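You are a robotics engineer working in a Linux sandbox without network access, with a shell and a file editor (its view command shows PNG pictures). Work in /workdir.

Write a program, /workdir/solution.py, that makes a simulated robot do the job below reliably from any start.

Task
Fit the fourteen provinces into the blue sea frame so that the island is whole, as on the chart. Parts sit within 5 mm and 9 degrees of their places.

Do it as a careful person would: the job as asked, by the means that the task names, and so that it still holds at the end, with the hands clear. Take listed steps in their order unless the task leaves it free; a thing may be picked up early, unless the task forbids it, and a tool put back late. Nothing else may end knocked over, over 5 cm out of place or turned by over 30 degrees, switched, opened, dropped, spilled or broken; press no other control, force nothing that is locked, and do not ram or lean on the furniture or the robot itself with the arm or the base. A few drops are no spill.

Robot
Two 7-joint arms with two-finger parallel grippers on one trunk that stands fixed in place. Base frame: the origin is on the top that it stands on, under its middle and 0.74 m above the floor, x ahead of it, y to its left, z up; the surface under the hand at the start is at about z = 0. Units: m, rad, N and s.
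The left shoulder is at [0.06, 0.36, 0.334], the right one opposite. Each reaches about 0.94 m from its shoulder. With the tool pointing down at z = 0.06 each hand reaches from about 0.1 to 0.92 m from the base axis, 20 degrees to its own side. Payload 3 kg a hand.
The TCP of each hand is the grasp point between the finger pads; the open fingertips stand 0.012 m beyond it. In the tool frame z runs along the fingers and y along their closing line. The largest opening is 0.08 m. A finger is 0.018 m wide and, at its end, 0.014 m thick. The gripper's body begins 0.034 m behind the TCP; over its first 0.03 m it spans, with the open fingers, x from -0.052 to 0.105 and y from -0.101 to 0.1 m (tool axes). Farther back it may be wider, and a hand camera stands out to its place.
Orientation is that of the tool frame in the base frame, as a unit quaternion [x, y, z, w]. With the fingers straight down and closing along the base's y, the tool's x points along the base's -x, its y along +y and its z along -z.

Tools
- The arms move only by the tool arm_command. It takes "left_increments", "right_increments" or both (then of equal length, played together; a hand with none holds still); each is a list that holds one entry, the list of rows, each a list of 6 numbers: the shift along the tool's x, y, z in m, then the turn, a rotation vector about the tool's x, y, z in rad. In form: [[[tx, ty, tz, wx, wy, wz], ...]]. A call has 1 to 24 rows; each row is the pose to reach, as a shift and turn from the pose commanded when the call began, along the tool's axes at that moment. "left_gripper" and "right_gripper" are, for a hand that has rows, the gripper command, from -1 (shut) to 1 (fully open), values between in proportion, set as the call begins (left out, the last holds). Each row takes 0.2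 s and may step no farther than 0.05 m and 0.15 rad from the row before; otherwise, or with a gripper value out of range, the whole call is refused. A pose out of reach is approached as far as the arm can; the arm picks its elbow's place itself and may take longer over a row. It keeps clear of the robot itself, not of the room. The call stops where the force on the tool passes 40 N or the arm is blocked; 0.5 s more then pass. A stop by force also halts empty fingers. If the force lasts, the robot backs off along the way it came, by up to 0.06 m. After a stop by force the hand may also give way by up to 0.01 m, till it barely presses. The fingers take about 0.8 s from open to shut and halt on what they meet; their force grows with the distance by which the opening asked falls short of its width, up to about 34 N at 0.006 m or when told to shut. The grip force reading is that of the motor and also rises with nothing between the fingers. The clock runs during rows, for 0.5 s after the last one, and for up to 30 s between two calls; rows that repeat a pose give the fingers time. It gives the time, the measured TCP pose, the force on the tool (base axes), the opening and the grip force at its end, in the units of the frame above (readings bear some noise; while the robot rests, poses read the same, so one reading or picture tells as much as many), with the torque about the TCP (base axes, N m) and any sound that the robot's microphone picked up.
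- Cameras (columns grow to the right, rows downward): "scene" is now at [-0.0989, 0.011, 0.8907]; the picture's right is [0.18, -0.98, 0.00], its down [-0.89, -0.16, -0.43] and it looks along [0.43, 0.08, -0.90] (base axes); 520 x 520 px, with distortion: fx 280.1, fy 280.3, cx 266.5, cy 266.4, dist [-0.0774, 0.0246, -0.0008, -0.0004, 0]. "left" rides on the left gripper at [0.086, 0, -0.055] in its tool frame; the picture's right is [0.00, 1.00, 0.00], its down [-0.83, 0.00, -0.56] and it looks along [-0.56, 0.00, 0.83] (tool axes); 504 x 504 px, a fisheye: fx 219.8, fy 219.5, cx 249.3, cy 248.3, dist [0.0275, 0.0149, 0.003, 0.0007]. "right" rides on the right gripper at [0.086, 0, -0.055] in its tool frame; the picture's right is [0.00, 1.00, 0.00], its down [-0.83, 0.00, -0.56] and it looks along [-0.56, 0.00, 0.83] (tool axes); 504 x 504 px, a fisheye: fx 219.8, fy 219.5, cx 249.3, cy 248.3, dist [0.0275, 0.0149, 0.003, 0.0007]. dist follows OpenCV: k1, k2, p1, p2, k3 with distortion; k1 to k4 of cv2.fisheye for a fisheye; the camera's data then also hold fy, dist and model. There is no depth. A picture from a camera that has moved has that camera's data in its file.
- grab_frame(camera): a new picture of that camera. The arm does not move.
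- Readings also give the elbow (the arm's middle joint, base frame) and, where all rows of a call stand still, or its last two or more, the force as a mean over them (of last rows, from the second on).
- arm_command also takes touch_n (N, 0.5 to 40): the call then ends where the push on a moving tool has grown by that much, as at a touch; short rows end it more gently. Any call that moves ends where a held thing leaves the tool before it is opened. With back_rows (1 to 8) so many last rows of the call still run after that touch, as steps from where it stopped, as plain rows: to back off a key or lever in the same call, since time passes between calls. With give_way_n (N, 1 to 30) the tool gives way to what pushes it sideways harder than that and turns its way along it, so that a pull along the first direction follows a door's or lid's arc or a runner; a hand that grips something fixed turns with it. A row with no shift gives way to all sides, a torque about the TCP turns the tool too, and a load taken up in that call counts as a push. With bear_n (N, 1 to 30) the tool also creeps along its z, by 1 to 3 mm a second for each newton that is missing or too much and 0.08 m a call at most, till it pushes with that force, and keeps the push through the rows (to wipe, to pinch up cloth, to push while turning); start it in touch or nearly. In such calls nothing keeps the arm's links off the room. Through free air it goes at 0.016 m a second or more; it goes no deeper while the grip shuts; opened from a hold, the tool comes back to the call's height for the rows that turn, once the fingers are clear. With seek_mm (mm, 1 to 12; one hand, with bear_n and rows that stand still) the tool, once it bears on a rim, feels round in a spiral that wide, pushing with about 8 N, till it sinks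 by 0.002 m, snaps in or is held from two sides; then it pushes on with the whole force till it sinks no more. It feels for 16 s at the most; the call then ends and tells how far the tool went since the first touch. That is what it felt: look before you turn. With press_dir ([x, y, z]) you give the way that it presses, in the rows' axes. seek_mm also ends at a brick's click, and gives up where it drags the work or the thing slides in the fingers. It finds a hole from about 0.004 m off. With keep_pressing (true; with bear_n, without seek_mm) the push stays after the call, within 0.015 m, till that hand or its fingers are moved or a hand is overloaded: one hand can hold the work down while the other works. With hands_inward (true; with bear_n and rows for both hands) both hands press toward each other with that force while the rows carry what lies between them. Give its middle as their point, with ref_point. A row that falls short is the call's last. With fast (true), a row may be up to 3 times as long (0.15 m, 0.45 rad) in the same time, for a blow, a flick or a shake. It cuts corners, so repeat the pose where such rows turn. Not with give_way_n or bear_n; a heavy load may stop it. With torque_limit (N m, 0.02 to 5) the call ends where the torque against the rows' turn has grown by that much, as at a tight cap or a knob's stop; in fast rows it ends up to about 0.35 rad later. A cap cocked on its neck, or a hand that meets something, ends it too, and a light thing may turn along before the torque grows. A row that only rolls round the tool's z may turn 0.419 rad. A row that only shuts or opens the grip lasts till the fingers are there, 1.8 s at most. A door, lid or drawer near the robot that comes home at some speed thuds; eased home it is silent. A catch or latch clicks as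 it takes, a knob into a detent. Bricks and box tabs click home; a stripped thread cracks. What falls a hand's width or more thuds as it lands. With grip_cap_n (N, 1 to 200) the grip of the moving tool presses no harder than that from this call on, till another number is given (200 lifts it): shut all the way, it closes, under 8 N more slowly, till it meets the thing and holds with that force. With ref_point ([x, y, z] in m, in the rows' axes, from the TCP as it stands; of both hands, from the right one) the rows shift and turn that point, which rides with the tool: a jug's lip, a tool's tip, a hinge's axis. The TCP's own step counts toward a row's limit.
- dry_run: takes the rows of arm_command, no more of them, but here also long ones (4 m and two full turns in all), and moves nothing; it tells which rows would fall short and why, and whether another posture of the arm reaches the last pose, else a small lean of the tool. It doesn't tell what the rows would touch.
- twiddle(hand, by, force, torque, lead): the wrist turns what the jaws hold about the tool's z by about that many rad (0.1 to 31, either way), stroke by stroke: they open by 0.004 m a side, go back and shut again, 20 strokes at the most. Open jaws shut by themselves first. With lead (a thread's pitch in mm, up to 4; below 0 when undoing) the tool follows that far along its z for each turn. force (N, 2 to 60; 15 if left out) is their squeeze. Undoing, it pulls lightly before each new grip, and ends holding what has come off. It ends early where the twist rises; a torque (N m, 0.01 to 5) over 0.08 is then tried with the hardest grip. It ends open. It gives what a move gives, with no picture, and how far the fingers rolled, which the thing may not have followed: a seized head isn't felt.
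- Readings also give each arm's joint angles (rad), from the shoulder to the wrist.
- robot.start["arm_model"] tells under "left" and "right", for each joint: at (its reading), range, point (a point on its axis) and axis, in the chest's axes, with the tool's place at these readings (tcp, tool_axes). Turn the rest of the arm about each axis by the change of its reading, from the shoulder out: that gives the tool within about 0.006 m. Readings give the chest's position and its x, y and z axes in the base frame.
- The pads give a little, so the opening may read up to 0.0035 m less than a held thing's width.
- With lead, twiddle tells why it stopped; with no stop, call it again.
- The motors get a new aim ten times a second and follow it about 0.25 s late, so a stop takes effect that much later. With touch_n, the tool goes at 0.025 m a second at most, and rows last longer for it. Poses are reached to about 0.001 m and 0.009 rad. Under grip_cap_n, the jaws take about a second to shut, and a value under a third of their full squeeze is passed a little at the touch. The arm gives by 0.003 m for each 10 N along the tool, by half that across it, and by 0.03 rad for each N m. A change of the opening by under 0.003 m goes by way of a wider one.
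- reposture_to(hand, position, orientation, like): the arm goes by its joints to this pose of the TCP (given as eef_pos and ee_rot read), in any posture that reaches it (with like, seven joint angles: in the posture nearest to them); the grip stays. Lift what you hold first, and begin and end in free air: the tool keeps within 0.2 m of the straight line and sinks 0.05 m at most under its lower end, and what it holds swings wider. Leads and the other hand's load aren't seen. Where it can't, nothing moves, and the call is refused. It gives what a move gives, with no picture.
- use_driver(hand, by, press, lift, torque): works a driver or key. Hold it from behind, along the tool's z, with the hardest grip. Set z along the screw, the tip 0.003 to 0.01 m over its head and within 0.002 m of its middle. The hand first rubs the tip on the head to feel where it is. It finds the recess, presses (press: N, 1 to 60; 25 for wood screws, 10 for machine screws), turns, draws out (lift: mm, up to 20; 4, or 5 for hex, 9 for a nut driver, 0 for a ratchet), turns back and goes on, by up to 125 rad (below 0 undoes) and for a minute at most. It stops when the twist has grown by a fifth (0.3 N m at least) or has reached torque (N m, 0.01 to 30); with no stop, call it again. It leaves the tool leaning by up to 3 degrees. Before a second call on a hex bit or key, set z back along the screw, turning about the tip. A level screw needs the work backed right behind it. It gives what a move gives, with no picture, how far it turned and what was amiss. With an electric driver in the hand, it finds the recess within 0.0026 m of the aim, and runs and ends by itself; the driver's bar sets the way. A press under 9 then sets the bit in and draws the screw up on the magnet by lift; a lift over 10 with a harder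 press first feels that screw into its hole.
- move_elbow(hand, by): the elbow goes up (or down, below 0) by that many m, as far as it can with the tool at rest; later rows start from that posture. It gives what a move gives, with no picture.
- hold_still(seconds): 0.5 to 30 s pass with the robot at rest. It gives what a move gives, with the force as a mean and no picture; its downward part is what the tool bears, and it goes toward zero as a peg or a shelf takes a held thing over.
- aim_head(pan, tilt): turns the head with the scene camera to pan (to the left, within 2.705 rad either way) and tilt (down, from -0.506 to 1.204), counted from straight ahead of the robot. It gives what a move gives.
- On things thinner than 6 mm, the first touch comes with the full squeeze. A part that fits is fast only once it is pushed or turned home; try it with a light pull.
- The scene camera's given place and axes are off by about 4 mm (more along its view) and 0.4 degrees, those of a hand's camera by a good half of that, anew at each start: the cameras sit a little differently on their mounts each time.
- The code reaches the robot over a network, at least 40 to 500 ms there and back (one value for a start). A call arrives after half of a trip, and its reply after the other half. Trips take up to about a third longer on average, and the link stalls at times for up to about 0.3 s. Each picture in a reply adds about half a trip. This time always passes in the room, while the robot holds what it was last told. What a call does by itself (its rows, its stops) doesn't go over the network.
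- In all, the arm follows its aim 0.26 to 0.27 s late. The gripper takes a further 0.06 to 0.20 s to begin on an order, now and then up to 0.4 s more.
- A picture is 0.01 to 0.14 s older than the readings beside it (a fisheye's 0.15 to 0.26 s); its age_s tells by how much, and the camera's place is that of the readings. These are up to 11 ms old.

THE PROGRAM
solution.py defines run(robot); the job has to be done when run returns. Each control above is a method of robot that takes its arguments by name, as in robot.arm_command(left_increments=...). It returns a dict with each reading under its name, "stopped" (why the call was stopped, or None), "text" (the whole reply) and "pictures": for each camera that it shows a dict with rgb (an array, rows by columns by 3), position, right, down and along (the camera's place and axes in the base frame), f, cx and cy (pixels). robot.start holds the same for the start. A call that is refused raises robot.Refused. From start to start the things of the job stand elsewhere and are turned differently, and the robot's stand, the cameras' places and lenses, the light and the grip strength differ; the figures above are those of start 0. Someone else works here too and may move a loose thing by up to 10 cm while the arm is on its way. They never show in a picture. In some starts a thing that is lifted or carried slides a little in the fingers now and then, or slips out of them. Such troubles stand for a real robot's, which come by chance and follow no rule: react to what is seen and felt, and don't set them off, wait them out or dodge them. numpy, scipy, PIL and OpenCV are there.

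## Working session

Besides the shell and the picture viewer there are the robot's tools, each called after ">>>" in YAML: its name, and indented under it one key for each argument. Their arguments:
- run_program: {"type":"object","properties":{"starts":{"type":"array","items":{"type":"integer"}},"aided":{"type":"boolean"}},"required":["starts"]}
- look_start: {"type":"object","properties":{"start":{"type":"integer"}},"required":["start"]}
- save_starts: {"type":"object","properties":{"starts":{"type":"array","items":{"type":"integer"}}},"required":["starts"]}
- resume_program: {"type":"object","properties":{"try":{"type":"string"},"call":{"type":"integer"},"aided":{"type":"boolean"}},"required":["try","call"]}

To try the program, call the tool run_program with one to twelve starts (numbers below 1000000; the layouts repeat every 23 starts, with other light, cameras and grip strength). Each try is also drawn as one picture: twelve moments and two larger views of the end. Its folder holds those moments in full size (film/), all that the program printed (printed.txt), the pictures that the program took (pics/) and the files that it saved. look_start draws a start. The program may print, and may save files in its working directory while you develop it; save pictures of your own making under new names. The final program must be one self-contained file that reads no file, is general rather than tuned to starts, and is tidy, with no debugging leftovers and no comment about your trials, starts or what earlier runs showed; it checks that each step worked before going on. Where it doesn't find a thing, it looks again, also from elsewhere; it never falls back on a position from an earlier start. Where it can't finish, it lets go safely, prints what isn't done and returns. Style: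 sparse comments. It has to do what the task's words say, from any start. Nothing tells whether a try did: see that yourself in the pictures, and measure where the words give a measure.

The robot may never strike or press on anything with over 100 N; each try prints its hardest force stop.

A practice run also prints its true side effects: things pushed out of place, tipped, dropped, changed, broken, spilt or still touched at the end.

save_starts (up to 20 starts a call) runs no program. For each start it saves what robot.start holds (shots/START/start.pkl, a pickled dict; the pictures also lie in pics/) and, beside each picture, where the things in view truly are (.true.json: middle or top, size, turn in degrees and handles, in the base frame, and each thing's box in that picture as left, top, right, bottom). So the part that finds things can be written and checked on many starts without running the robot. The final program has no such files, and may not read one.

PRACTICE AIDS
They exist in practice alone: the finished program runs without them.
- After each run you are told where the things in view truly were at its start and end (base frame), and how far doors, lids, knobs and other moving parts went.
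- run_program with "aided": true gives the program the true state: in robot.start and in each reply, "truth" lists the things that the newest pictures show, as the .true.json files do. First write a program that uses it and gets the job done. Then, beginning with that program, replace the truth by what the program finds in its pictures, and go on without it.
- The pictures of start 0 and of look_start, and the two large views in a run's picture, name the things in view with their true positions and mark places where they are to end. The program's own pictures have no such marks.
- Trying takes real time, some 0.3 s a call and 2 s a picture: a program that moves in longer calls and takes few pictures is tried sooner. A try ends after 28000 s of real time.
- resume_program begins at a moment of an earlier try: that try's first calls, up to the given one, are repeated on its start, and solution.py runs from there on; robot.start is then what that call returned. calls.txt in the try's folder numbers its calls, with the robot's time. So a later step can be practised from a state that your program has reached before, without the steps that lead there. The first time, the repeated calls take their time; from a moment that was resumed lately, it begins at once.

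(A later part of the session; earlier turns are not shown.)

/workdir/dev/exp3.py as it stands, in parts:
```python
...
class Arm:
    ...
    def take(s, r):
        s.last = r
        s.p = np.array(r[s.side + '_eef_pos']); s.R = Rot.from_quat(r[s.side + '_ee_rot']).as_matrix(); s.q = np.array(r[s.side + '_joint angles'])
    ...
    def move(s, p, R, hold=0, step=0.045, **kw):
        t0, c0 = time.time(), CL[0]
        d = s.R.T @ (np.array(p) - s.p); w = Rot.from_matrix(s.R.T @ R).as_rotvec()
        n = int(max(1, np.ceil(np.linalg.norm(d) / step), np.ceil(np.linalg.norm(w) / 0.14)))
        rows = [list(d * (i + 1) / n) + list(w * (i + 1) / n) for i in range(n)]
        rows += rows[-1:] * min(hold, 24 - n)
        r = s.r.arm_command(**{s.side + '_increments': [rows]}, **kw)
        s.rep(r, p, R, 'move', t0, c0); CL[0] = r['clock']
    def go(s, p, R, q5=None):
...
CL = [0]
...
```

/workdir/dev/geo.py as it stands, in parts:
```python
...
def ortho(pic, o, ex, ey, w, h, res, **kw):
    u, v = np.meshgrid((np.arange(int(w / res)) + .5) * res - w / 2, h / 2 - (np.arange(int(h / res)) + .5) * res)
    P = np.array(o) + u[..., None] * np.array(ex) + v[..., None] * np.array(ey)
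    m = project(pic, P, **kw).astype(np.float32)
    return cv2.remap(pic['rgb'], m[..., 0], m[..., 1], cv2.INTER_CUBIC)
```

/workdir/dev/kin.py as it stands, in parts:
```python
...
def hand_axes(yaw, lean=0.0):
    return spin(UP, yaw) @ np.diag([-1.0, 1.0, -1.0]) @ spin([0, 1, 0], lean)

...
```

>>> run_program:
  starts: [0]

```text
start 0: the program ran to its end; ended at 63 s after 49 calls; force stops 0; side effects: none; picture: runs/006_start0/film.png
truly, at the start (base frame, m): blue sea frame middle [0.337, 0.09, 0.009], turned -90.0 degrees; yellow province piece middle [0.228, 0.284, 0.014], turned -177.0 degrees; green province piece middle [0.518, 0.516, 0.014], turned -78.0 degrees; pink province piece middle [0.543, -0.209, 0.014], turned 102.0 degrees; orange province piece middle [0.116, 0.044, 0.014], turned -129.0 degrees; purple province piece middle [0.49, 0.114, 0.014], turned 157.0 degrees; red province piece middle [0.442, 0.288, 0.014], turned -69.0 degrees; teal province piece middle [0.572, 0.387, 0.014], turned -130.0 degrees; yellow province piece middle [0.15, -0.12, 0.014], turned -112.0 degrees; green province piece middle [0.236, -0.263, 0.014], turned -82.0 degrees; pink province piece middle [0.235, 0.429, 0.014], turned -116.0 degrees; orange province piece middle [0.49, 0.198, 0.014], turned 90.0 degrees; red province piece middle [0.112, 0.22, 0.014], turned 35.0 degrees; purple province piece middle [0.434, -0.268, 0.014], turned -47.0 degrees; teal province piece middle [0.286, -0.108, 0.014], turned 176.0 degrees; island chart middle [0.641, 0.09, 0.133], turned -90.0 degrees
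truly, at the end (base frame, m): blue sea frame middle [0.337, 0.09, 0.009], turned -90.0 degrees; yellow province piece middle [0.228, 0.284, 0.014], turned -177.0 degrees; green province piece middle [0.518, 0.516, 0.014], turned -78.0 degrees; pink province piece middle [0.543, -0.209, 0.014], turned 102.0 degrees; orange province piece middle [0.116, 0.044, 0.014], turned -129.0 degrees; purple province piece middle [0.49, 0.114, 0.014], turned 157.0 degrees; red province piece middle [0.442, 0.288, 0.014], turned -69.0 degrees; teal province piece middle [0.572, 0.387, 0.014], turned -130.0 degrees; yellow province piece middle [0.15, -0.12, 0.014], turned -112.0 degrees; green province piece middle [0.236, -0.263, 0.014], turned -82.0 degrees; pink province piece middle [0.235, 0.429, 0.014], turned -116.0 degrees; orange province piece middle [0.49, 0.198, 0.014], turned 90.0 degrees; red province piece middle [0.112, 0.22, 0.014], turned 35.0 degrees; purple province piece middle [0.434, -0.268, 0.014], turned -47.0 degrees; teal province piece middle [0.286, -0.108, 0.014], turned 176.0 degrees; purple model boat middle [0.328, -0.39, 0.01], turned -88.0 degrees
ne [ 0.648 -0.475 -0.019  2.78  -0.021  0.833 -0.927] real 1.7 sim 1.9
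go right [ 0.35 -0.25  0.2 ] err [-0.1  0.6 -0.2] rot [0.    0.002 0.   ] None [ 0.347 -0.525  0.021  2.971  0.016  0.696  0.353] real 4.5 sim 4.2
    dq [-0.0117  0.0003  0.016  -0.0005  0.0121  0.0006 -0.007 ] []
go left [0.45 0.45 0.25] err [0.3 0.4 0.1] rot [-0.004  0.004 -0.002] None [-0.19  -0.326 -0.038  2.649 -0.012  0.822 -0.22 ] real 3.2 sim 2.2
    dq [ 0.017   0.0029 -0.0178 -0.005  -0.0031  0.0055 -0.    ] []
go right [ 0.25 -0.05  0.2 ] err [-0.1  0.   0. ] rot [-0.002  0.     0.   ] None [ 1.005 -0.332  0.019  2.813  0.009  0.661  1.016] real 2.4 sim 1.8
    dq [-0.0138 -0.0005  0.0167 -0.0003  0.0078  0.0012 -0.004 ] []
go right [0.25 0.1  0.2 ] err [-0.4  0.5 -0.5] rot [ 0.0014 -0.0042  0.0008] None [ 1.025  0.049  0.155  2.388 -0.016  0.703 -0.379] real 2.7 sim 2.8
    dq [ 0.0449 -0.0011 -0.0436  0.0014 -0.0008 -0.0029  0.001 ] []
go right [0.25 0.1  0.15] err [-0.1 -0.2  0. ] rot [-0.0056  0.0022  0.0025] None [ 1.035  0.159  0.141  2.403 -0.038  0.586 -1.196] real 2.1 sim 2.0
    dq [-0.039   0.0015  0.0384 -0.0034 -0.0086  0.0074  0.004 ] []
go right [ 0.22 -0.05  0.15] err [0.1 0.1 0.1] rot [-0.002   0.002   0.0036] None [ 1.054 -0.22   0.045  2.883  0.024  0.482 -2.065] real 2.4 sim 2.1
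    dq [-0.0021 -0.0005  0.0019 -0.0022  0.0035  0.0062 -0.005 ] []
go right [ 0.35 -0.25  0.2 ] err [ 0.1 -0.3  0.1] rot [0.004 0.    0.002] None [ 0.339 -0.527  0.026  2.972  0.026  0.696  0.34 ] real 4.9 sim 4.1
    dq [-0.0197 -0.0017  0.021   0.0005  0.0221  0.0006 -0.02  ] []
refused [0.3, 0.5, 0.1] [ 0.3417 -0.3386 -1.1719  3.034  -0.9273  0.3927  0.58  ] it found no way there; nothing moved
go left [0.26 0.44 0.1 ] err [-0.6 -0.1 -0.1] rot [0.     0.     0.0026] None [-1.648  0.218  1.477  2.817  2.503 -0.372 -2.306] real 4.3 sim 4.3
    dq [-0.006  -0.0054  0.0051  0.0009  0.0097  0.0018 -0.006 ] []
refused [0.235, 0.429, 0.06] [-0.7639  0.1603  0.6388  2.8836  2.5026 -0.1602 -2.24  ] it found no way there; nothing moved
move left [0.235 0.429 0.04 ] err [17.6  7.6 42. ] rot [ 0.0004 -0.002   0.0026] None [-1.417  0.209  1.285  2.859  2.391 -0.298 -2.15 ] real 1.1 sim 1.0
move left [0.235 0.429 0.06 ] err [17.3  7.6 22.1] rot [ 0.0004 -0.002   0.0026] None [-1.415  0.209  1.285  2.859  2.393 -0.298 -2.149] real 1.4 sim 0.8
move left [0.32 0.46 0.06] err [ 2.3  0.3 -1.8] rot [-0.0047  0.0031 -0.0056] None [-1.114  0.443  0.963  2.66   2.11  -0.417 -1.951] real 1.6 sim 1.2
```

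```bash
cd /workdir/runs/006_start0; head -48 printed.txt; python3 - <<'E'
import cv2,glob,numpy as np
fs=sorted(glob.glob('pics/*.png'))[3:]
ims=[cv2.imread(f) for f in fs]
for i,(f,im) in enumerate(zip(fs,ims)): cv2.putText(im,str(i)+' '+f[5:8],(5,20),0,0.6,(255,255,255),2)
ims=ims[1:10]
cv2.imwrite(f'/workdir/dev/m0.png',np.vstack([np.hstack(ims[r*3:r*3+3]) for r in range(3)]))
E
```

```text
go right [ 0.45 -0.3   0.3 ] err [ 0.3 -0.1  0.4] rot [ 0.002 -0.004  0.   ] None [ 0.099 -0.433  0.051  2.602  0.028  0.967  0.129] real 2.0 sim 1.9
    dq [-0.0211 -0.0026  0.0191  0.0009  0.0119 -0.0037 -0.011 ] []
go left [0.42 0.09 0.2 ] err [-0.1 -0.3 -0.4] rot [0.002 0.    0.   ] None [ 0.559 -0.077  0.086  2.545  0.007  0.674  0.641] real 1.2 sim 1.6
    dq [-0.0473  0.0003  0.0486  0.0002  0.0024  0.      0.001 ] []
go left [0.337 0.09  0.07 ] err [-0.3 -0.1 -0.1] rot [0. 0. 0.] None [ 0.74   0.162  0.028  2.754 -0.023  0.225  0.789] real 1.1 sim 1.4
    dq [-0.0154  0.0003  0.0134  0.0002 -0.0125 -0.0011  0.009 ] []
move left [0.337 0.09  0.07 ] err [-0.1 -0.3  0.7] rot [0. 0. 0.] None [ 0.738  0.159  0.03   2.754 -0.021  0.229  0.787] real 0.9 sim 0.9
move left [0.337 0.09  0.07 ] err [ 0.  -0.3  0.6] rot [0. 0. 0.] None [ 0.738  0.159  0.03   2.754 -0.021  0.229  0.787] real 1.2 sim 0.7
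move left [0.337 0.09  0.07 ] err [ 0.  -0.2 -1.3] rot [0. 0. 0.] None [ 0.74   0.168  0.028  2.752 -0.021  0.222  0.789] real 0.6 sim 0.8
move left [0.337 0.09  0.045] err [0.1 0.  0.5] rot [0. 0. 0.] None [ 0.744  0.253  0.021  2.735 -0.031  0.155  0.796] real 0.8 sim 0.8
move left [0.337 0.09  0.045] err [ 0.  -0.1  0.8] rot [0. 0. 0.] None [ 0.745  0.251  0.019  2.737 -0.033  0.154  0.796] real 0.8 sim 0.8
move left [0.337 0.09  0.045] err [ 0.1  0.1 -0.3] rot [0. 0. 0.] None [ 0.745  0.255  0.019  2.735 -0.033  0.152  0.798] real 0.7 sim 0.8
move left [0.338 0.09  0.045] err [ 0.5  0.2 -0.2] rot [0. 0. 0.] None [ 0.742  0.257  0.019  2.731 -0.033  0.154  0.794] real 1.0 sim 0.9
move left [0.338 0.09  0.045] err [ 0.5  0.2 -0.2] rot [0. 0. 0.] None [ 0.742  0.257  0.019  2.731 -0.033  0.154  0.794] real 0.9 sim 0.8
move left [0.338 0.09  0.045] err [-0.4 -0.2 -0.3] rot [0. 0. 0.] None [ 0.745  0.257  0.019  2.733 -0.033  0.152  0.796] real 1.3 sim 0.8
move left [0.338  0.0905 0.045 ] err [-0.7  0.2 -0.2] rot [ 0.     0.    -0.002] None [ 0.745  0.255  0.017  2.737 -0.03   0.15   0.801] real 0.8 sim 0.8
move left [0.338  0.0905 0.045 ] err [ 0.6  0.4 -0.2] rot [ 0.     0.    -0.002] None [ 0.744  0.255  0.017  2.735 -0.03   0.152  0.799] real 0.8 sim 0.8
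move left [0.338  0.0905 0.045 ] err [-0.5  0.3 -0.5] rot [ 0.     0.    -0.002] None [ 0.745  0.255  0.017  2.737 -0.031  0.15   0.801] real 0.8 sim 0.8
move left [0.338  0.0905 0.07  ] err [-1.   1.3 -0.1] rot [0.    0.    0.008] None [ 0.74   0.159  0.026  2.758 -0.019  0.223  0.801] real 1.1 sim 0.7
move left [0.338  0.0905 0.045 ] err [ 2.  -0.9  0.8] rot [ 0.     0.    -0.002] None [ 0.74   0.255  0.019  2.73  -0.031  0.157  0.798] real 1.8 sim 1.7
move left [0.338  0.0905 0.07  ] err [ 0.  -1.2 -1.1] rot [ 0.     0.    -0.002] None [ 0.738  0.168  0.03   2.749 -0.023  0.225  0.796] real 1.9 sim 1.6
go left [0.45 0.25 0.07] err [-0.3  0.1  0.2] rot [ 0.0019  0.0005 -0.0008] None [ 0.271  0.192  0.003  2.697 -0.007  0.255  0.782] real 1.5 sim 1.5
    dq [ 0.0071 -0.0016 -0.0063  0.0006  0.0002  0.0033  0.002 ] []
go left [0.35 0.05 0.07] err [-0.2 -0.3 -0.1] rot [-0.0001  0.0028 -0.0015] None [ 0.791  0.229  0.024  2.634 -0.012  0.283 -0.672] real 2.7 sim 2.8
    dq [-0.0248  0.0021  0.0216 -0.0019 -0.01    0.0042  0.008 ] []
go left [0.35 0.05 0.05] err [-0.1 -0.4  0.1] rot [-0.0001  0.0028  0.0014] None [ 0.791  0.293  0.023  2.621 -0.019  0.23  -0.667] real 1.5 sim 0.9
    dq [-0.0257  0.0001  0.0215 -0.0023 -0.0171  0.0046  0.013 ] []
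go left [0.35 0.05 0.2 ] err [-0.1  0.4 -0.3] rot [-0.002  0.002 -0.002] None [ 0.792 -0.148  0.026  2.627  0.01   0.661  0.81 ] real 2.9 sim 2.8
    dq [-0.0345 -0.0002  0.0341  0.0008  0.0119 -0.0021 -0.01  ] []
go left [0.35 0.15 0.25] err [-0.1  0.   0.3] rot [-0.006  0.    -0.002] None [ 0.6   -0.475  0.026  2.779  0.021  0.836  0.607] real 1.6 sim 1.3
    dq [-0.0132 -0.0028  0.0119  0.0017  0.0123 -0.0005 -0.013 ] []
go right [ 0.33 -0.12  0.3 ] err [0.2 0.2 0.3] rot [-0.0031 -0.0036 -0.0044] None [ 0.452 -0.684 -0.016  2.955  1.325  0.887 -2.054] real 5.0 sim 3.8
    dq [ 0.0116 -0.003  -0.0075  0.0013 -0.0047 -0.0124  0.006 ] []
go left [0.35 0.15 0.25] err [ 0.   0.  -0.1] rot [-0.      0.0057 -0.0008] None [ 0.651 -0.471 -0.026  2.775 -0.012  0.841 -0.935] real 3.4 sim 3.1
    dq [ 0.0175  0.0012 -0.0187 -0.0023 -0.0075  0.0045  0.005 ] []
move left [0.35 0.15 0.25] err [-0.3 -0.1 -0.1] rot [ 0.0042 -0.0071 -0.0008] None [ 0.648 -0.475 -0.019  2.78  -0.021  0.833 -0.927] real 1.7 sim 1.9
go right [ 0.35 -0.25  0.2 ] err [-0.1  0.6 -0.2] rot [0.    0.002 0.   ] None [ 0.347 -0.525  0.021  2.971  0.016  0.696  0.353] real 4.5 sim 4.2
    dq [-0.0117  0.0003  0.016  -0.0005  0.0121  0.0006 -0.007 ] []
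go left [0.45 0.45 0.25] err [0.3 0.4 0.1] rot [-0.004  0.004 -0.002] None [-0.19  -0.326 -0.038  2.649 -0.012  0.822 -0.22 ] real 3.2 sim 2.2
    dq [ 0.017   0.0029 -0.0178 -0.005  -0.0031  0.0055 -0.    ] []
go right [ 0.25 -0.05  0.2 ] err [-0.1  0.   0. ] rot [-0.002  0.     0.   ] None [ 1.005 -0.332  0.019  2.813  0.009  0.661  1.016] real 2.4 sim 1.8
    dq [-0.0138 -0.0005  0.0167 -0.0003  0.0078  0.0012 -0.004 ] []
go right [0.25 0.1  0.2 ] err [-0.4  0.5 -0.5] rot [ 0.0014 -0.0042  0.0008] None [ 1.025  0.049  0.155  2.388 -0.016  0.703 -0.379] real 2.7 sim 2.8
    dq [ 0.0449 -0.0011 -0.0436  0.0014 -0.0008 -0.0029  0.001 ] []
go right [0.25 0.1  0.15] err [-0.1 -0.2  0. ] rot [-0.0056  0.0022  0.0025] None [ 1.035  0.159  0.141  2.403 -0.038  0.586 -1.196] real 2.1 sim 2.0
    dq [-0.039   0.0015  0.0384 -0.0034 -0.0086  0.0074  0.004 ] []
go right [ 0.22 -0.05  0.15] err [0.1 0.1 0.1] rot [-0.002   0.002   0.0036] None [ 1.054 -0.22   0.045  2.883  0.024  0.482 -2.065] real 2.4 sim 2.1
    dq [-0.0021 -0.0005  0.0019 -0.0022  0.0035  0.0062 -0.005 ] []
```

View /workdir/dev/m0.png

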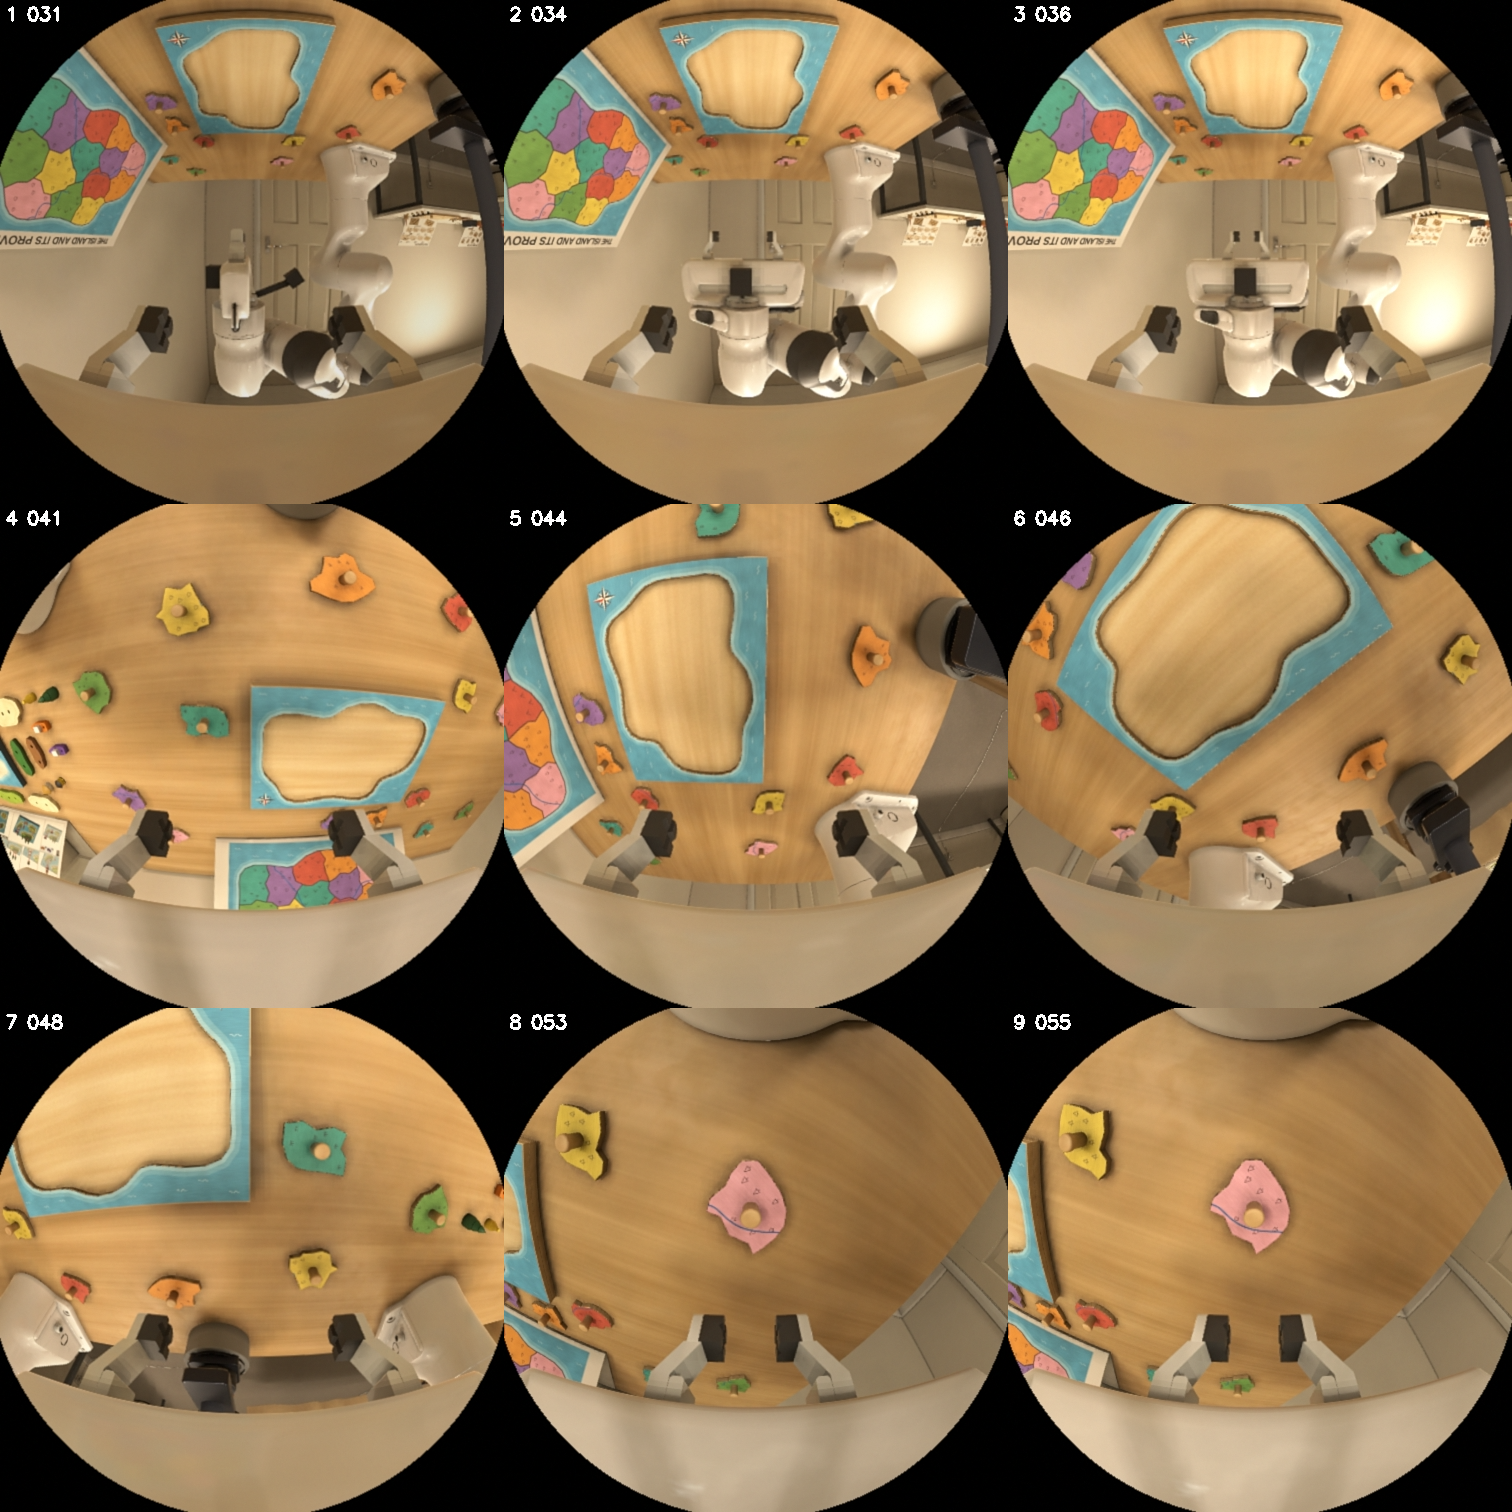

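```bash
cd /workdir; sed -n '1,/^CL = /p' dev/exp3.py > dev/armexp.py; cat > dev/exp4.py <<'E'
def raw(A, rows, tag, **kw):
    r = A.r.arm_command(**{A.side + '_increments': [rows]}, **kw); p0 = A.p; A.take(r); CL[0] = r['clock']
    print(tag, 'p', A.p * 1000, 'rot', Rot.from_matrix(A.R @ hand_axes(0).T).as_rotvec(), A.q, r['stopped'] and r['stopped'][:40], r[A.side + '_wrist_force'])
def dry(A, p, R):
    d = A.R.T @ (np.array(p) - A.p); w = Rot.from_matrix(A.R.T @ R).as_rotvec()
    print('   dry', np.array(p), A.r.dry_run(**{A.side + '_increments': [[list(d) + list(w)]]})['text'])
def run(robot):
    L, R = Arm(robot, 'left'), Arm(robot, 'right')
    H = hand_axes
    R.go([0.45, -0.4, 0.3], H(0))
    L.go([0.42, 0.09, 0.2], H(0))
    L.go([0.337, 0.0, 0.06], H(0))
    for i in range(4):
        raw(L, [[0, 0, 0.012, 0, 0, 0]], 'down'); raw(L, [[0, 0, -0.012, 0, 0, 0]], 'up  ')
    for i in range(3):
        L.go([0.337, 0.0, 0.06], H(0))
        raw(L, [[0, 0, 0.012, 0, 0, 0]], 'down touch', touch_n=2)
    L.go([0.337, 0.0, 0.06], H(0))
    for i in range(8): raw(L, [[0.0003, 0, 0, 0, 0, 0]], 'x.3')
    for i in range(8): raw(L, [[-0.0003, 0, 0, 0, 0, 0]], 'x-.3')
    for i in range(3):
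        raw(L, [[0.04, 0, 0, 0, 0, 0], [0.08, 0, 0, 0, 0, 0]], 'x80'); raw(L, [[-0.04, 0, 0, 0, 0, 0], [-0.08, 0, 0, 0, 0, 0]], 'x-80')
    for z in (0.05, 0.045, 0.04, 0.035, 0.03, 0.03):
        L.go([0.337, 0.0, z], H(0))
    for x in (0.3375, 0.338, 0.3385, 0.339, 0.34):
        L.go([x, 0.0, 0.03], H(0))
    L.go([0.337, 0.0, 0.12], H(0))
    L.go([0.38, 0.3, 0.15], H(0))
    B = np.array([0.06, 0.36, 0])
    for bear, rel, lean, q5 in ((0, np.pi, 0, 2.7), (0, np.pi, -0.35, 2.7), (0, np.pi, -0.35, -2.7), (0, 0, -0.6, 2.7), (0, 0, 0.6, 2.7), (0, 0, 0.5, 0), (0, 0, -0.5, 0), (0, np.pi, 0.35, 2.7)):
        u = np.array([np.cos(bear), np.sin(bear), 0]); Rm = H(bear + rel, lean)
        print('----', bear, rel, lean, q5, 'tool z', Rm[:, 2], 'x', Rm[:, 0])
        if Rm[0, 2] > 0.01: continue
        L.go(B + u * 0.22 + [0, 0, 0.07], Rm, q5=q5)
        if np.linalg.norm(L.p - (B + u * 0.22 + [0, 0, 0.07])) > 0.01: continue
        dry(L, B + u * 0.1 + [0, 0, 0.05], Rm)
        L.move(B + u * 0.1 + [0, 0, 0.05], Rm, step=0.01); print(L.last['text'].split('head pan')[1])
        L.move(B + u * 0.22 + [0, 0, 0.1], Rm)
        L.go([0.38, 0.3, 0.2], H(0), q5=0)
E
cat dev/kin.py dev/armexp.py dev/exp4.py > solution.py
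```

```text
(no output)
```

>>> run_program:
  starts: [14]
  aided: true

```text
start 14: the program ran to its end; ended at 85 s after 70 calls; force stops 0; side effects: none; picture: runs/007_start14/film.png
truly, at the start (base frame, m): blue sea frame middle [0.335, -0.018, 0.009], turned -90.0 degrees; yellow province piece middle [0.308, 0.314, 0.014], turned 179.0 degrees; green province piece middle [0.438, 0.422, 0.014], turned 169.0 degrees; pink province piece middle [0.53, -0.336, 0.014], turned 80.0 degrees; orange province piece middle [0.245, -0.223, 0.014], turned 154.0 degrees; purple province piece middle [0.249, 0.239, 0.014], turned 7.0 degrees; red province piece middle [0.313, 0.384, 0.014], turned 173.0 degrees; teal province piece middle [0.597, 0.31, 0.014], turned -110.0 degrees; yellow province piece middle [0.366, -0.251, 0.014], turned -73.0 degrees; green province piece middle [0.102, -0.141, 0.014], turned -56.0 degrees; pink province piece middle [0.489, 0.279, 0.014], turned 115.0 degrees; orange province piece middle [0.149, 0.065, 0.014], turned -79.0 degrees; red province piece middle [0.44, 0.179, 0.014], turned -104.0 degrees; purple province piece middle [0.457, -0.228, 0.014], turned 87.0 degrees; teal province piece middle [0.441, -0.434, 0.014], turned -25.0 degrees; island chart middle [0.652, -0.013, 0.133], turned -90.0 degrees
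truly, at the end (base frame, m): blue sea frame middle [0.335, -0.018, 0.009], turned -90.0 degrees; yellow province piece middle [0.308, 0.314, 0.014], turned 179.0 degrees; green province piece middle [0.438, 0.422, 0.014], turned 169.0 degrees; pink province piece middle [0.53, -0.336, 0.014], turned 80.0 degrees; orange province piece middle [0.245, -0.223, 0.014], turned 154.0 degrees; purple province piece middle [0.249, 0.239, 0.014], turned 7.0 degrees; red province piece middle [0.313, 0.384, 0.014], turned 173.0 degrees; teal province piece middle [0.597, 0.31, 0.014], turned -110.0 degrees; yellow province piece middle [0.366, -0.251, 0.014], turned -73.0 degrees; green province piece middle [0.102, -0.141, 0.014], turned -56.0 degrees; pink province piece middle [0.489, 0.279, 0.014], turned 115.0 degrees; orange province piece middle [0.149, 0.065, 0.014], turned -79.0 degrees; red province piece middle [0.44, 0.179, 0.014], turned -104.0 degrees; purple province piece middle [0.457, -0.228, 0.014], turned 87.0 degrees; teal province piece middle [0.441, -0.434, 0.014], turned -25.0 degrees; lighthouse lantern middle [0.408, -0.536, 0.011], turned -180.0 degrees
634 -3.547] real 5.0 sim 5.8
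    dq [ 0.0444  0.0508 -0.0751  0.0109 -0.0801 -0.0281  0.053 ] []
   dry [0.16 0.36 0.05] left hand would fall short: row 1 (row 1: joint 4, 7 at its end (1 is at the shoulder); short by 0.107 m and 0.0 rad; no clear posture reaches the last pose from here)
move left [0.16 0.36 0.05] err [105.4   0.   16.7] rot [-0.0036 -0.0003  0.0027] None [-1.182 -0.367  1.478  3.033  0.77   0.667 -3.649] real 0.8 sim 1.1
, tilt: [0.063, 1.072]
move left [0.28 0.36 0.1 ] err [0.2 1.7 1.5] rot [ 0.0043 -0.0003  0.0013] None [-0.99  -0.527  1.255  3.004  0.737  0.866 -3.649] real 0.9 sim 0.8
go left [0.38 0.3  0.2 ] err [ 0.4 -0.1  0. ] rot [0.004 0.004 0.   ] None [ 0.168 -0.463  0.021  2.923  0.01   0.686  0.18 ] real 3.7 sim 6.0
    dq [-0.0084  0.002   0.0104 -0.0033  0.0025  0.0057 -0.    ] []
---- 0 3.141592653589793 -0.35 -2.7 tool z [-0.3429  0.     -0.9394] x [ 0.9394 -0.     -0.3429]
refused [0.28 0.36 0.07] [ 1.1346 -1.5865 -1.7778  2.9027 -1.4989  1.7533 -2.22  ] it found no way there; nothing moved
---- 0 0 -0.6 2.7 tool z [ 0.5646  0.     -0.8253] x [-0.8253  0.     -0.5646]
---- 0 0 0.6 2.7 tool z [-0.5646  0.     -0.8253] x [-0.8253  0.      0.5646]
refused [0.28 0.36 0.07] [ 1.8526  1.7255 -1.354   2.7231  1.335   1.9868 -1.    ] it found no way there; nothing moved
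---- 0 0 0.5 0 tool z [-0.4794  0.     -0.8776] x [-0.8776  0.      0.4794]
go left [0.28 0.36 0.07] err [-0.2  0.4  0. ] rot [-0.0014  0.0055  0.0024] None [ 0.084 -0.01  -0.086  2.936  0.     0.721  0.   ] real 1.0 sim 1.7
    dq [ 0.0853  0.0012 -0.0873  0.0001 -0.0001  0.0042 -0.    ] []
   dry [0.16 0.36 0.05] left hand would fall short: row 1 (row 1: the arm would meet the robot's body; short by 0.063 m and 0.0 rad; no clear posture reaches the last pose from here)
move left [0.16 0.36 0.05] err [63.1  0.1 10.2] rot [ 0.0024 -0.0047  0.0014] None [-1.241 -0.574  1.663  3.033  0.949  0.916 -0.63 ] real 2.3 sim 3.6
, tilt: [0.063, 1.072]
move left [0.28 0.36 0.1 ] err [ 3.  -0.7  0.5] rot [0.0005 0.003  0.0019] None [-1.255 -0.654  1.508  2.88   0.775  1.098 -0.583] real 1.5 sim 1.0
go left [0.38 0.3  0.2 ] err [-0.1  0.4  0.1] rot [0.002 0.    0.   ] None [ 0.169 -0.468  0.017  2.927  0.01   0.682  0.176] real 2.1 sim 3.2
    dq [-0.0074 -0.003   0.0064  0.0007  0.0025  0.0017 -0.004 ] []
---- 0 0 -0.5 0 tool z [ 0.4794  0.     -0.8776] x [-0.8776  0.     -0.4794]
---- 0 3.141592653589793 0.35 2.7 tool z [ 0.3429 -0.     -0.9394] x [ 0.9394 -0.      0.3429]
```

```bash
cd /workdir/runs/007*; grep -v "dq" printed.txt | sed 's/real.*//' | cut -c1-330
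```

```text
go right [ 0.45 -0.4   0.3 ] err [-0.2  0.  -0.2] rot [ 0.002 -0.002  0.004] None [-0.094 -0.44  -0.009  2.609 -0.002  0.972 -0.105] 
go left [0.42 0.09 0.2 ] err [-0.3 -0.4  0. ] rot [0.002 0.    0.   ] None [ 0.572 -0.077  0.072  2.545  0.007  0.675  0.639] 
go left [0.337 0.    0.06 ] err [-0.3  0.6 -0.6] rot [0.002 0.    0.   ] None [ 0.906  0.311  0.007  2.536 -0.01   0.297  0.925] 
down p [337.2  -0.1  48.4] rot [0. 0. 0.] [ 0.904  0.346  0.009  2.527 -0.01   0.271  0.923] None [0.7, 0.8, -0.4]
up   p [336.6   0.6  60.2] rot [0. 0. 0.] [ 0.904  0.307  0.009  2.538 -0.01   0.297  0.922] None [0.4, 0.0, -0.2]
down p [336.8   0.5  48.3] rot [0. 0. 0.] [ 0.904  0.344  0.009  2.529 -0.01   0.271  0.923] None [-0.1, -0.6, 0.1]
up   p [336.7   0.8  60.4] rot [0. 0. 0.] [ 0.902  0.307  0.01   2.538 -0.01   0.298  0.922] None [-0.4, -0.1, -0.5]
down p [336.2   0.3  47.2] rot [0. 0. 0.] [ 0.904  0.347  0.009  2.527 -0.012  0.267  0.923] None [0.4, -0.8, 0.2]
up   p [337.1   0.4  59.3] rot [0. 0. 0.] [ 0.902  0.311  0.01   2.536 -0.01   0.295  0.923] None [-0.3, -0.4, -1.2]
down p [337.8   0.   47.8] rot [0. 0. 0.] [ 0.902  0.347  0.01   2.525 -0.012  0.271  0.923] None [0.3, -0.6, 0.5]
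up   p [337.5   0.1  59.7] rot [0. 0. 0.] [ 0.901  0.311  0.01   2.534 -0.012  0.297  0.923] None [-0.2, -0.5, -0.9]
go left [0.337 0.    0.06 ] err [ 0.6 -0.  -0.5] rot [0. 0. 0.] None [ 0.901  0.311  0.01   2.532 -0.01   0.297  0.922] 
down touch p [337.   -0.4  47.9] rot [0. 0. 0.] [ 0.902  0.347  0.01   2.525 -0.012  0.271  0.925] None [-0.5, 0.1, 0.2]
go left [0.337 0.    0.06 ] err [-0.2  0.1  0. ] rot [0. 0. 0.] None [ 0.902  0.309  0.012  2.534 -0.012  0.298  0.923] 
down touch p [337.1   0.5  48.2] rot [0. 0. 0.] [ 0.901  0.346  0.01   2.527 -0.014  0.269  0.923] None [0.5, 0.1, 0.6]
go left [0.337 0.    0.06 ] err [ 0.3  0.5 -0.1] rot [0. 0. 0.] None [ 0.901  0.309  0.012  2.536 -0.012  0.297  0.923] 
down touch p [337.6   0.   47.2] rot [0. 0. 0.] [ 0.901  0.349  0.01   2.524 -0.014  0.269  0.923] None [-0.4, -0.4, -0.4]
go left [0.337 0.    0.06 ] err [-0.4  0.2 -0.4] rot [0. 0. 0.] None [ 0.901  0.309  0.012  2.536 -0.014  0.297  0.925] 
x.3 p [336.7   0.1  59.4] rot [0. 0. 0.] [ 0.901  0.311  0.012  2.534 -0.012  0.297  0.925] None [0.6, -0.2, 0.1]
x.3 p [336.7   0.1  59.5] rot [0. 0. 0.] [ 0.901  0.311  0.012  2.534 -0.012  0.297  0.925] None [-0.1, -0.2, -0.2]
x.3 p [336.7   0.1  59.5] rot [0. 0. 0.] [ 0.901  0.311  0.012  2.534 -0.012  0.297  0.925] None [-0.5, -0.1, -0.3]
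x.3 p [335.8  -0.   60.7] rot [0. 0. 0.] [ 0.902  0.305  0.012  2.538 -0.014  0.298  0.927] None [0.0, -0.2, -0.4]
x.3 p [335.8  -0.   60.6] rot [0. 0. 0.] [ 0.902  0.307  0.012  2.538 -0.014  0.298  0.927] None [-0.6, 0.3, -0.7]
x.3 p [335.8  -0.   60.6] rot [0. 0. 0.] [ 0.902  0.307  0.012  2.538 -0.014  0.298  0.927] None [-0.6, -0.2, 0.3]
x.3 p [334.7   0.9  60.6] rot [0. 0. 0.] [ 0.902  0.304  0.012  2.543 -0.014  0.295  0.927] None [0.6, -1.3, -0.2]
x.3 p [334.7   0.9  60.5] rot [0. 0. 0.] [ 0.902  0.304  0.012  2.541 -0.014  0.295  0.927] None [-0.4, -0.3, -0.5]
x-.3 p [335.7   1.   60.4] rot [0. 0. 0.] [ 0.901  0.305  0.012  2.539 -0.012  0.297  0.925] None [-0.6, -0.1, 0.3]
x-.3 p [335.6  -0.   60.1] rot [0. 0. 0.] [ 0.902  0.307  0.012  2.538 -0.014  0.297  0.927] None [0.3, 0.0, -0.5]
x-.3 p [335.7  -0.   60.2] rot [0. 0. 0.] [ 0.902  0.307  0.012  2.538 -0.014  0.297  0.927] None [0.6, 0.1, -0.2]
x-.3 p [335.7  -0.   60.2] rot [0. 0. 0.] [ 0.902  0.307  0.012  2.538 -0.014  0.297  0.927] None [-0.8, 0.4, 0.3]
x-.3 p [335.7  -0.   60.2] rot [0. 0. 0.] [ 0.902  0.307  0.012  2.538 -0.014  0.297  0.927] None [0.2, 0.4, 0.1]
x-.3 p [336.9   0.2  60.3] rot [0. 0. 0.] [ 0.901  0.307  0.012  2.536 -0.012  0.298  0.925] None [0.7, -0.1, -0.7]
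x-.3 p [336.9   0.2  60.3] rot [0. 0. 0.] [ 0.901  0.307  0.012  2.536 -0.012  0.298  0.925] None [0.0, -0.3, 1.3]
x-.3 p [337.9   0.2  60.3] rot [0. 0. 0.] [ 0.899  0.309  0.012  2.534 -0.012  0.298  0.923] None [0.5, -0.2, 0.6]
x80 p [254.9  -0.4  59.4] rot [-0.002 -0.004  0.   ] [ 1.04   0.237  0.028  2.677 -0.04   0.225  1.107] None [0.2, -0.3, 0.1]
x-80 p [335.5  -1.3  58.5] rot [0.002 0.004 0.   ] [ 0.895  0.314  0.021  2.531 -0.014  0.3    0.929] None [0.0, -0.5, -0.2]
x80 p [256.2  -0.6  59.5] rot [-0.002 -0.004  0.002] [ 1.033  0.237  0.031  2.676 -0.042  0.227  1.107] None [0.3, -0.2, 0.3]
x-80 p [338.   -1.2  60.8] rot [ 0.     0.004 -0.002] [ 0.887  0.309  0.024  2.529 -0.017  0.305  0.925] None [-0.9, -0.9, 0.4]
x80 p [258.4  -0.4  62.2] rot [ 0.    -0.004  0.002] [ 1.023  0.23   0.037  2.674 -0.044  0.236  1.103] None [-0.5, 0.4, -0.9]
x-80 p [338.2   1.4  62.1] rot [ 0.     0.004 -0.002] [ 0.88   0.304  0.028  2.536 -0.019  0.305  0.923] None [0.0, -0.4, -0.1]
go left [0.337 0.    0.05 ] err [-0.3 -0.3 -0.5] rot [0. 0. 0.] None [ 0.89   0.34   0.021  2.529 -0.026  0.274  0.935] 
go left [0.337 0.    0.045] err [-0.3 -0.1 -0.2] rot [0. 0. 0.] None [ 0.89   0.354  0.021  2.525 -0.028  0.262  0.935] 
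go left [0.337 0.    0.04 ] err [-0.1 -0.2  0. ] rot [0. 0. 0.] None [ 0.89   0.37   0.019  2.52  -0.028  0.25   0.937] 
go left [0.337 0.    0.035] err [-0.3 -0.  -0.1] rot [0. 0. 0.] None [ 0.892  0.387  0.019  2.517 -0.03   0.239  0.937] 
go left [0.337 0.    0.03 ] err [-0.2 -0.3 -0.2] rot [0. 0. 0.] None [ 0.892  0.403  0.017  2.512 -0.03   0.227  0.937] 
go left [0.337 0.    0.03 ] err [-0.2 -0.4  0. ] rot [0. 0. 0.] None [ 0.892  0.403  0.017  2.512 -0.03   0.227  0.937] 
go left [0.3375 0.     0.03  ] err [ 0.2 -0.2 -0.3] rot [0. 0. 0.] None [ 0.89   0.403  0.017  2.51  -0.03   0.229  0.935] 
go left [0.338 0.    0.03 ] err [-0.3 -0.2 -0.3] rot [0. 0. 0.] None [ 0.89   0.403  0.017  2.51  -0.03   0.229  0.935] 
go left [0.3385 0.     0.03  ] err [ 0.4 -0.3 -0.1] rot [0. 0. 0.] None [ 0.888  0.405  0.017  2.508 -0.03   0.229  0.934] 
go left [0.339 0.    0.03 ] err [-0.1 -0.3 -0.1] rot [0. 0. 0.] None [ 0.888  0.405  0.017  2.508 -0.03   0.229  0.934] 
go left [0.34 0.   0.03] err [-0.1 -0.1 -0.3] rot [0. 0. 0.] None [ 0.887  0.405  0.017  2.506 -0.03   0.23   0.932] 
go left [0.337 0.    0.12 ] err [0.2 0.1 0.2] rot [0. 0. 0.] None [ 0.876  0.133  0.037  2.555 -0.012  0.452  0.923] 
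go left [0.38 0.3  0.15] err [0.  0.4 0. ] rot [-0.002 -0.002  0.   ] None [ 0.176 -0.291  0.01   2.957  0.012  0.475  0.175] 
---- 0 3.141592653589793 0 2.7 tool z [ 0.  0. -1.] x [ 1. -0.  0.]
go left [0.28 0.36 0.07] err [-0.4  0.2  0.3] rot [ 0.002 -0.002 -0.002] None [-0.449  0.19   0.606  2.761  2.679 -0.248  0.597] 
   dry [0.16 0.36 0.05] left hand would fall short: row 1 (row 1: the arm would meet the robot's body; short by 0.054 m and 0.0 rad; no clear posture reaches the last pose from here)
move left [0.16 0.36 0.05] err [54.  -0.7  9.6] rot [ 0.002 -0.002 -0.002] None [-0.23   0.099  0.497  2.967  2.635 -0.099  0.768] 
, tilt: [0.063, 1.072]
move left [0.28 0.36 0.1 ] err [-1.2  0.9  1.4] rot [-0.002  0.006  0.004] None [-0.887  0.112  0.972  2.749  2.876 -0.349  0.339] 
go left [0.38 0.3  0.2 ] err [0.  0.  0.3] rot [ 0.004 -0.004 -0.004] None [ 0.168 -0.468  0.023  2.927  0.012  0.681  0.176] 
---- 0 3.141592653589793 -0.35 2.7 tool z [-0.3429  0.     -0.9394] x [ 0.9394 -0.     -0.3429]
go left [0.28 0.36 0.07] err [-0.3 -0.3  0.5] rot [-0.0036  0.0017  0.0027] None [-1.18  -0.286  1.4    3.011  0.602  0.634 -3.547] 
   dry [0.16 0.36 0.05] left hand would fall short: row 1 (row 1: joint 4, 7 at its end (1 is at the shoulder); short by 0.107 m and 0.0 rad; no clear posture reaches the last pose from here)
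move left [0.16 0.36 0.05] err [105.4   0.   16.7] rot [-0.0036 -0.0003  0.0027] None [-1.182 -0.367  1.478  3.033  0.77   0.667 -3.649] 
, tilt: [0.063, 1.072]
move left [0.28 0.36 0.1 ] err [0.2 1.7 1.5] rot [ 0.0043 -0.0003  0.0013] None [-0.99  -0.527  1.255  3.004  0.737  0.866 -3.649] 
go left [0.38 0.3  0.2 ] err [ 0.4 -0.1  0. ] rot [0.004 0.004 0.   ] None [ 0.168 -0.463  0.021  2.923  0.01   0.686  0.18 ] 
---- 0 3.141592653589793 -0.35 -2.7 tool z [-0.3429  0.     -0.9394] x [ 0.9394 -0.     -0.3429]
refused [0.28 0.36 0.07] [ 1.1346 -1.5865 -1.7778  2.9027 -1.4989  1.7533 -2.22  ] it found no way there; nothing moved
---- 0 0 -0.6 2.7 tool z [ 0.5646  0.     -0.8253] x [-0.8253  0.     -0.5646]
---- 0 0 0.6 2.7 tool z [-0.5646  0.     -0.8253] x [-0.8253  0.      0.5646]
refused [0.28 0.36 0.07] [ 1.8526  1.7255 -1.354   2.7231  1.335   1.9868 -1.    ] it found no way there; nothing moved
---- 0 0 0.5 0 tool z [-0.4794  0.     -0.8776] x [-0.8776  0.      0.4794]
go left [0.28 0.36 0.07] err [-0.2  0.4  0. ] rot [-0.0014  0.0055  0.0024] None [ 0.084 -0.01  -0.086  2.936  0.     0.721  0.   ] 
   dry [0.16 0.36 0.05] left hand would fall short: row 1 (row 1: the arm would meet the robot's body; short by 0.063 m and 0.0 rad; no clear posture reaches the last pose from here)
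move left [0.16 0.36 0.05] err [63.1  0.1 10.2] rot [ 0.0024 -0.0047  0.0014] None [-1.241 -0.574  1.663  3.033  0.949  0.916 -0.63 ] 
, tilt: [0.063, 1.072]
move left [0.28 0.36 0.1 ] err [ 3.  -0.7  0.5] rot [0.0005 0.003  0.0019] None [-1.255 -0.654  1.508  2.88   0.775  1.098 -0.583] 
go left [0.38 0.3  0.2 ] err [-0.1  0.4  0.1] rot [0.002 0.    0.   ] None [ 0.169 -0.468  0.017  2.927  0.01   0.682  0.176] 
---- 0 0 -0.5 0 tool z [ 0.4794  0.     -0.8776] x [-0.8776  0.     -0.4794]
---- 0 3.141592653589793 0.35 2.7 tool z [ 0.3429 -0.     -0.9394] x [ 0.9394 -0.      0.3429]
```

```bash
cd /workdir; python3 - <<'E'
import sys; sys.path.insert(0,'dev')
from geo import *
L=pickle.load(open('runs/006_start0/log.pkl','rb'))
def grid(im,o,w,h,res,step):
    im=np.ascontiguousarray(im[...,::-1])
    for a in np.arange(np.ceil((o[0]-w/2)/step)*step,o[0]+w/2,step):
        x=int((a-o[0]+w/2)/res); cv2.line(im,(x,0),(x,im.shape[0]),(0,160,0),1); cv2.putText(im,'%d'%round(a*1000),(x+2,12),0,0.4,(0,0,255))
    for a in np.arange(np.ceil((o[1]-h/2)/step)*step,o[1]+h/2,step):
        y=int((o[1]+h/2-a)/res); cv2.line(im,(0,y),(im.shape[1],y),(0,160,0),1); cv2.putText(im,'%d'%round(a*1000),(2,y-2),0,0.4,(0,0,255))
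    return im
a=grid(ortho(L[1]['pic'],[.35,.15,.25+.14],[1,0,0],[0,0,1],.34,.34,.0006),(0,.14),.34,.34,.0006,.05)
b=grid(ortho(L[3]['pic'],[.35,.15,.25+.14],[1,0,0],[0,0,1],.34,.34,.0006),(0,.14),.34,.34,.0006,.05)
c=grid(ortho(L[1]['pic'],[.06,.36,.25],[1,0,0],[0,0,1],.566,.566,.001),(0,.25),.566,.566,.001,.05)[:566,:566]
d=grid(ortho(L[5]['pic'],[.06,.27,0],[1,0,0],[0,1,0],.34,.34,.0006),(0,-.09),.34,.34,.0006,.05)
e=grid(ortho(L[5]['pic'],[.0,.0,0],[1,0,0],[0,1,0],.34,.34,.0006),(0,0),.34,.34,.0006,.05)
f=grid(ortho(L[1]['pic'],[-0.05,0,.25],[1,0,0],[0,0,1],.566,.566,.001),(-.05,.25),.566,.566,.001,.05)[:566,:566]
print([x.shape for x in (a,b,c,d,e,f)])
cv2.imwrite('dev/m0.png',np.vstack([np.hstack([x[:565,:565] for x in (a,b,c)]),np.hstack([x[:565,:565] for x in (d,e,f)])]))
E
```

```text
[(566, 566, 3), (566, 566, 3), (565, 565, 3), (566, 566, 3), (566, 566, 3), (565, 565, 3)]
```

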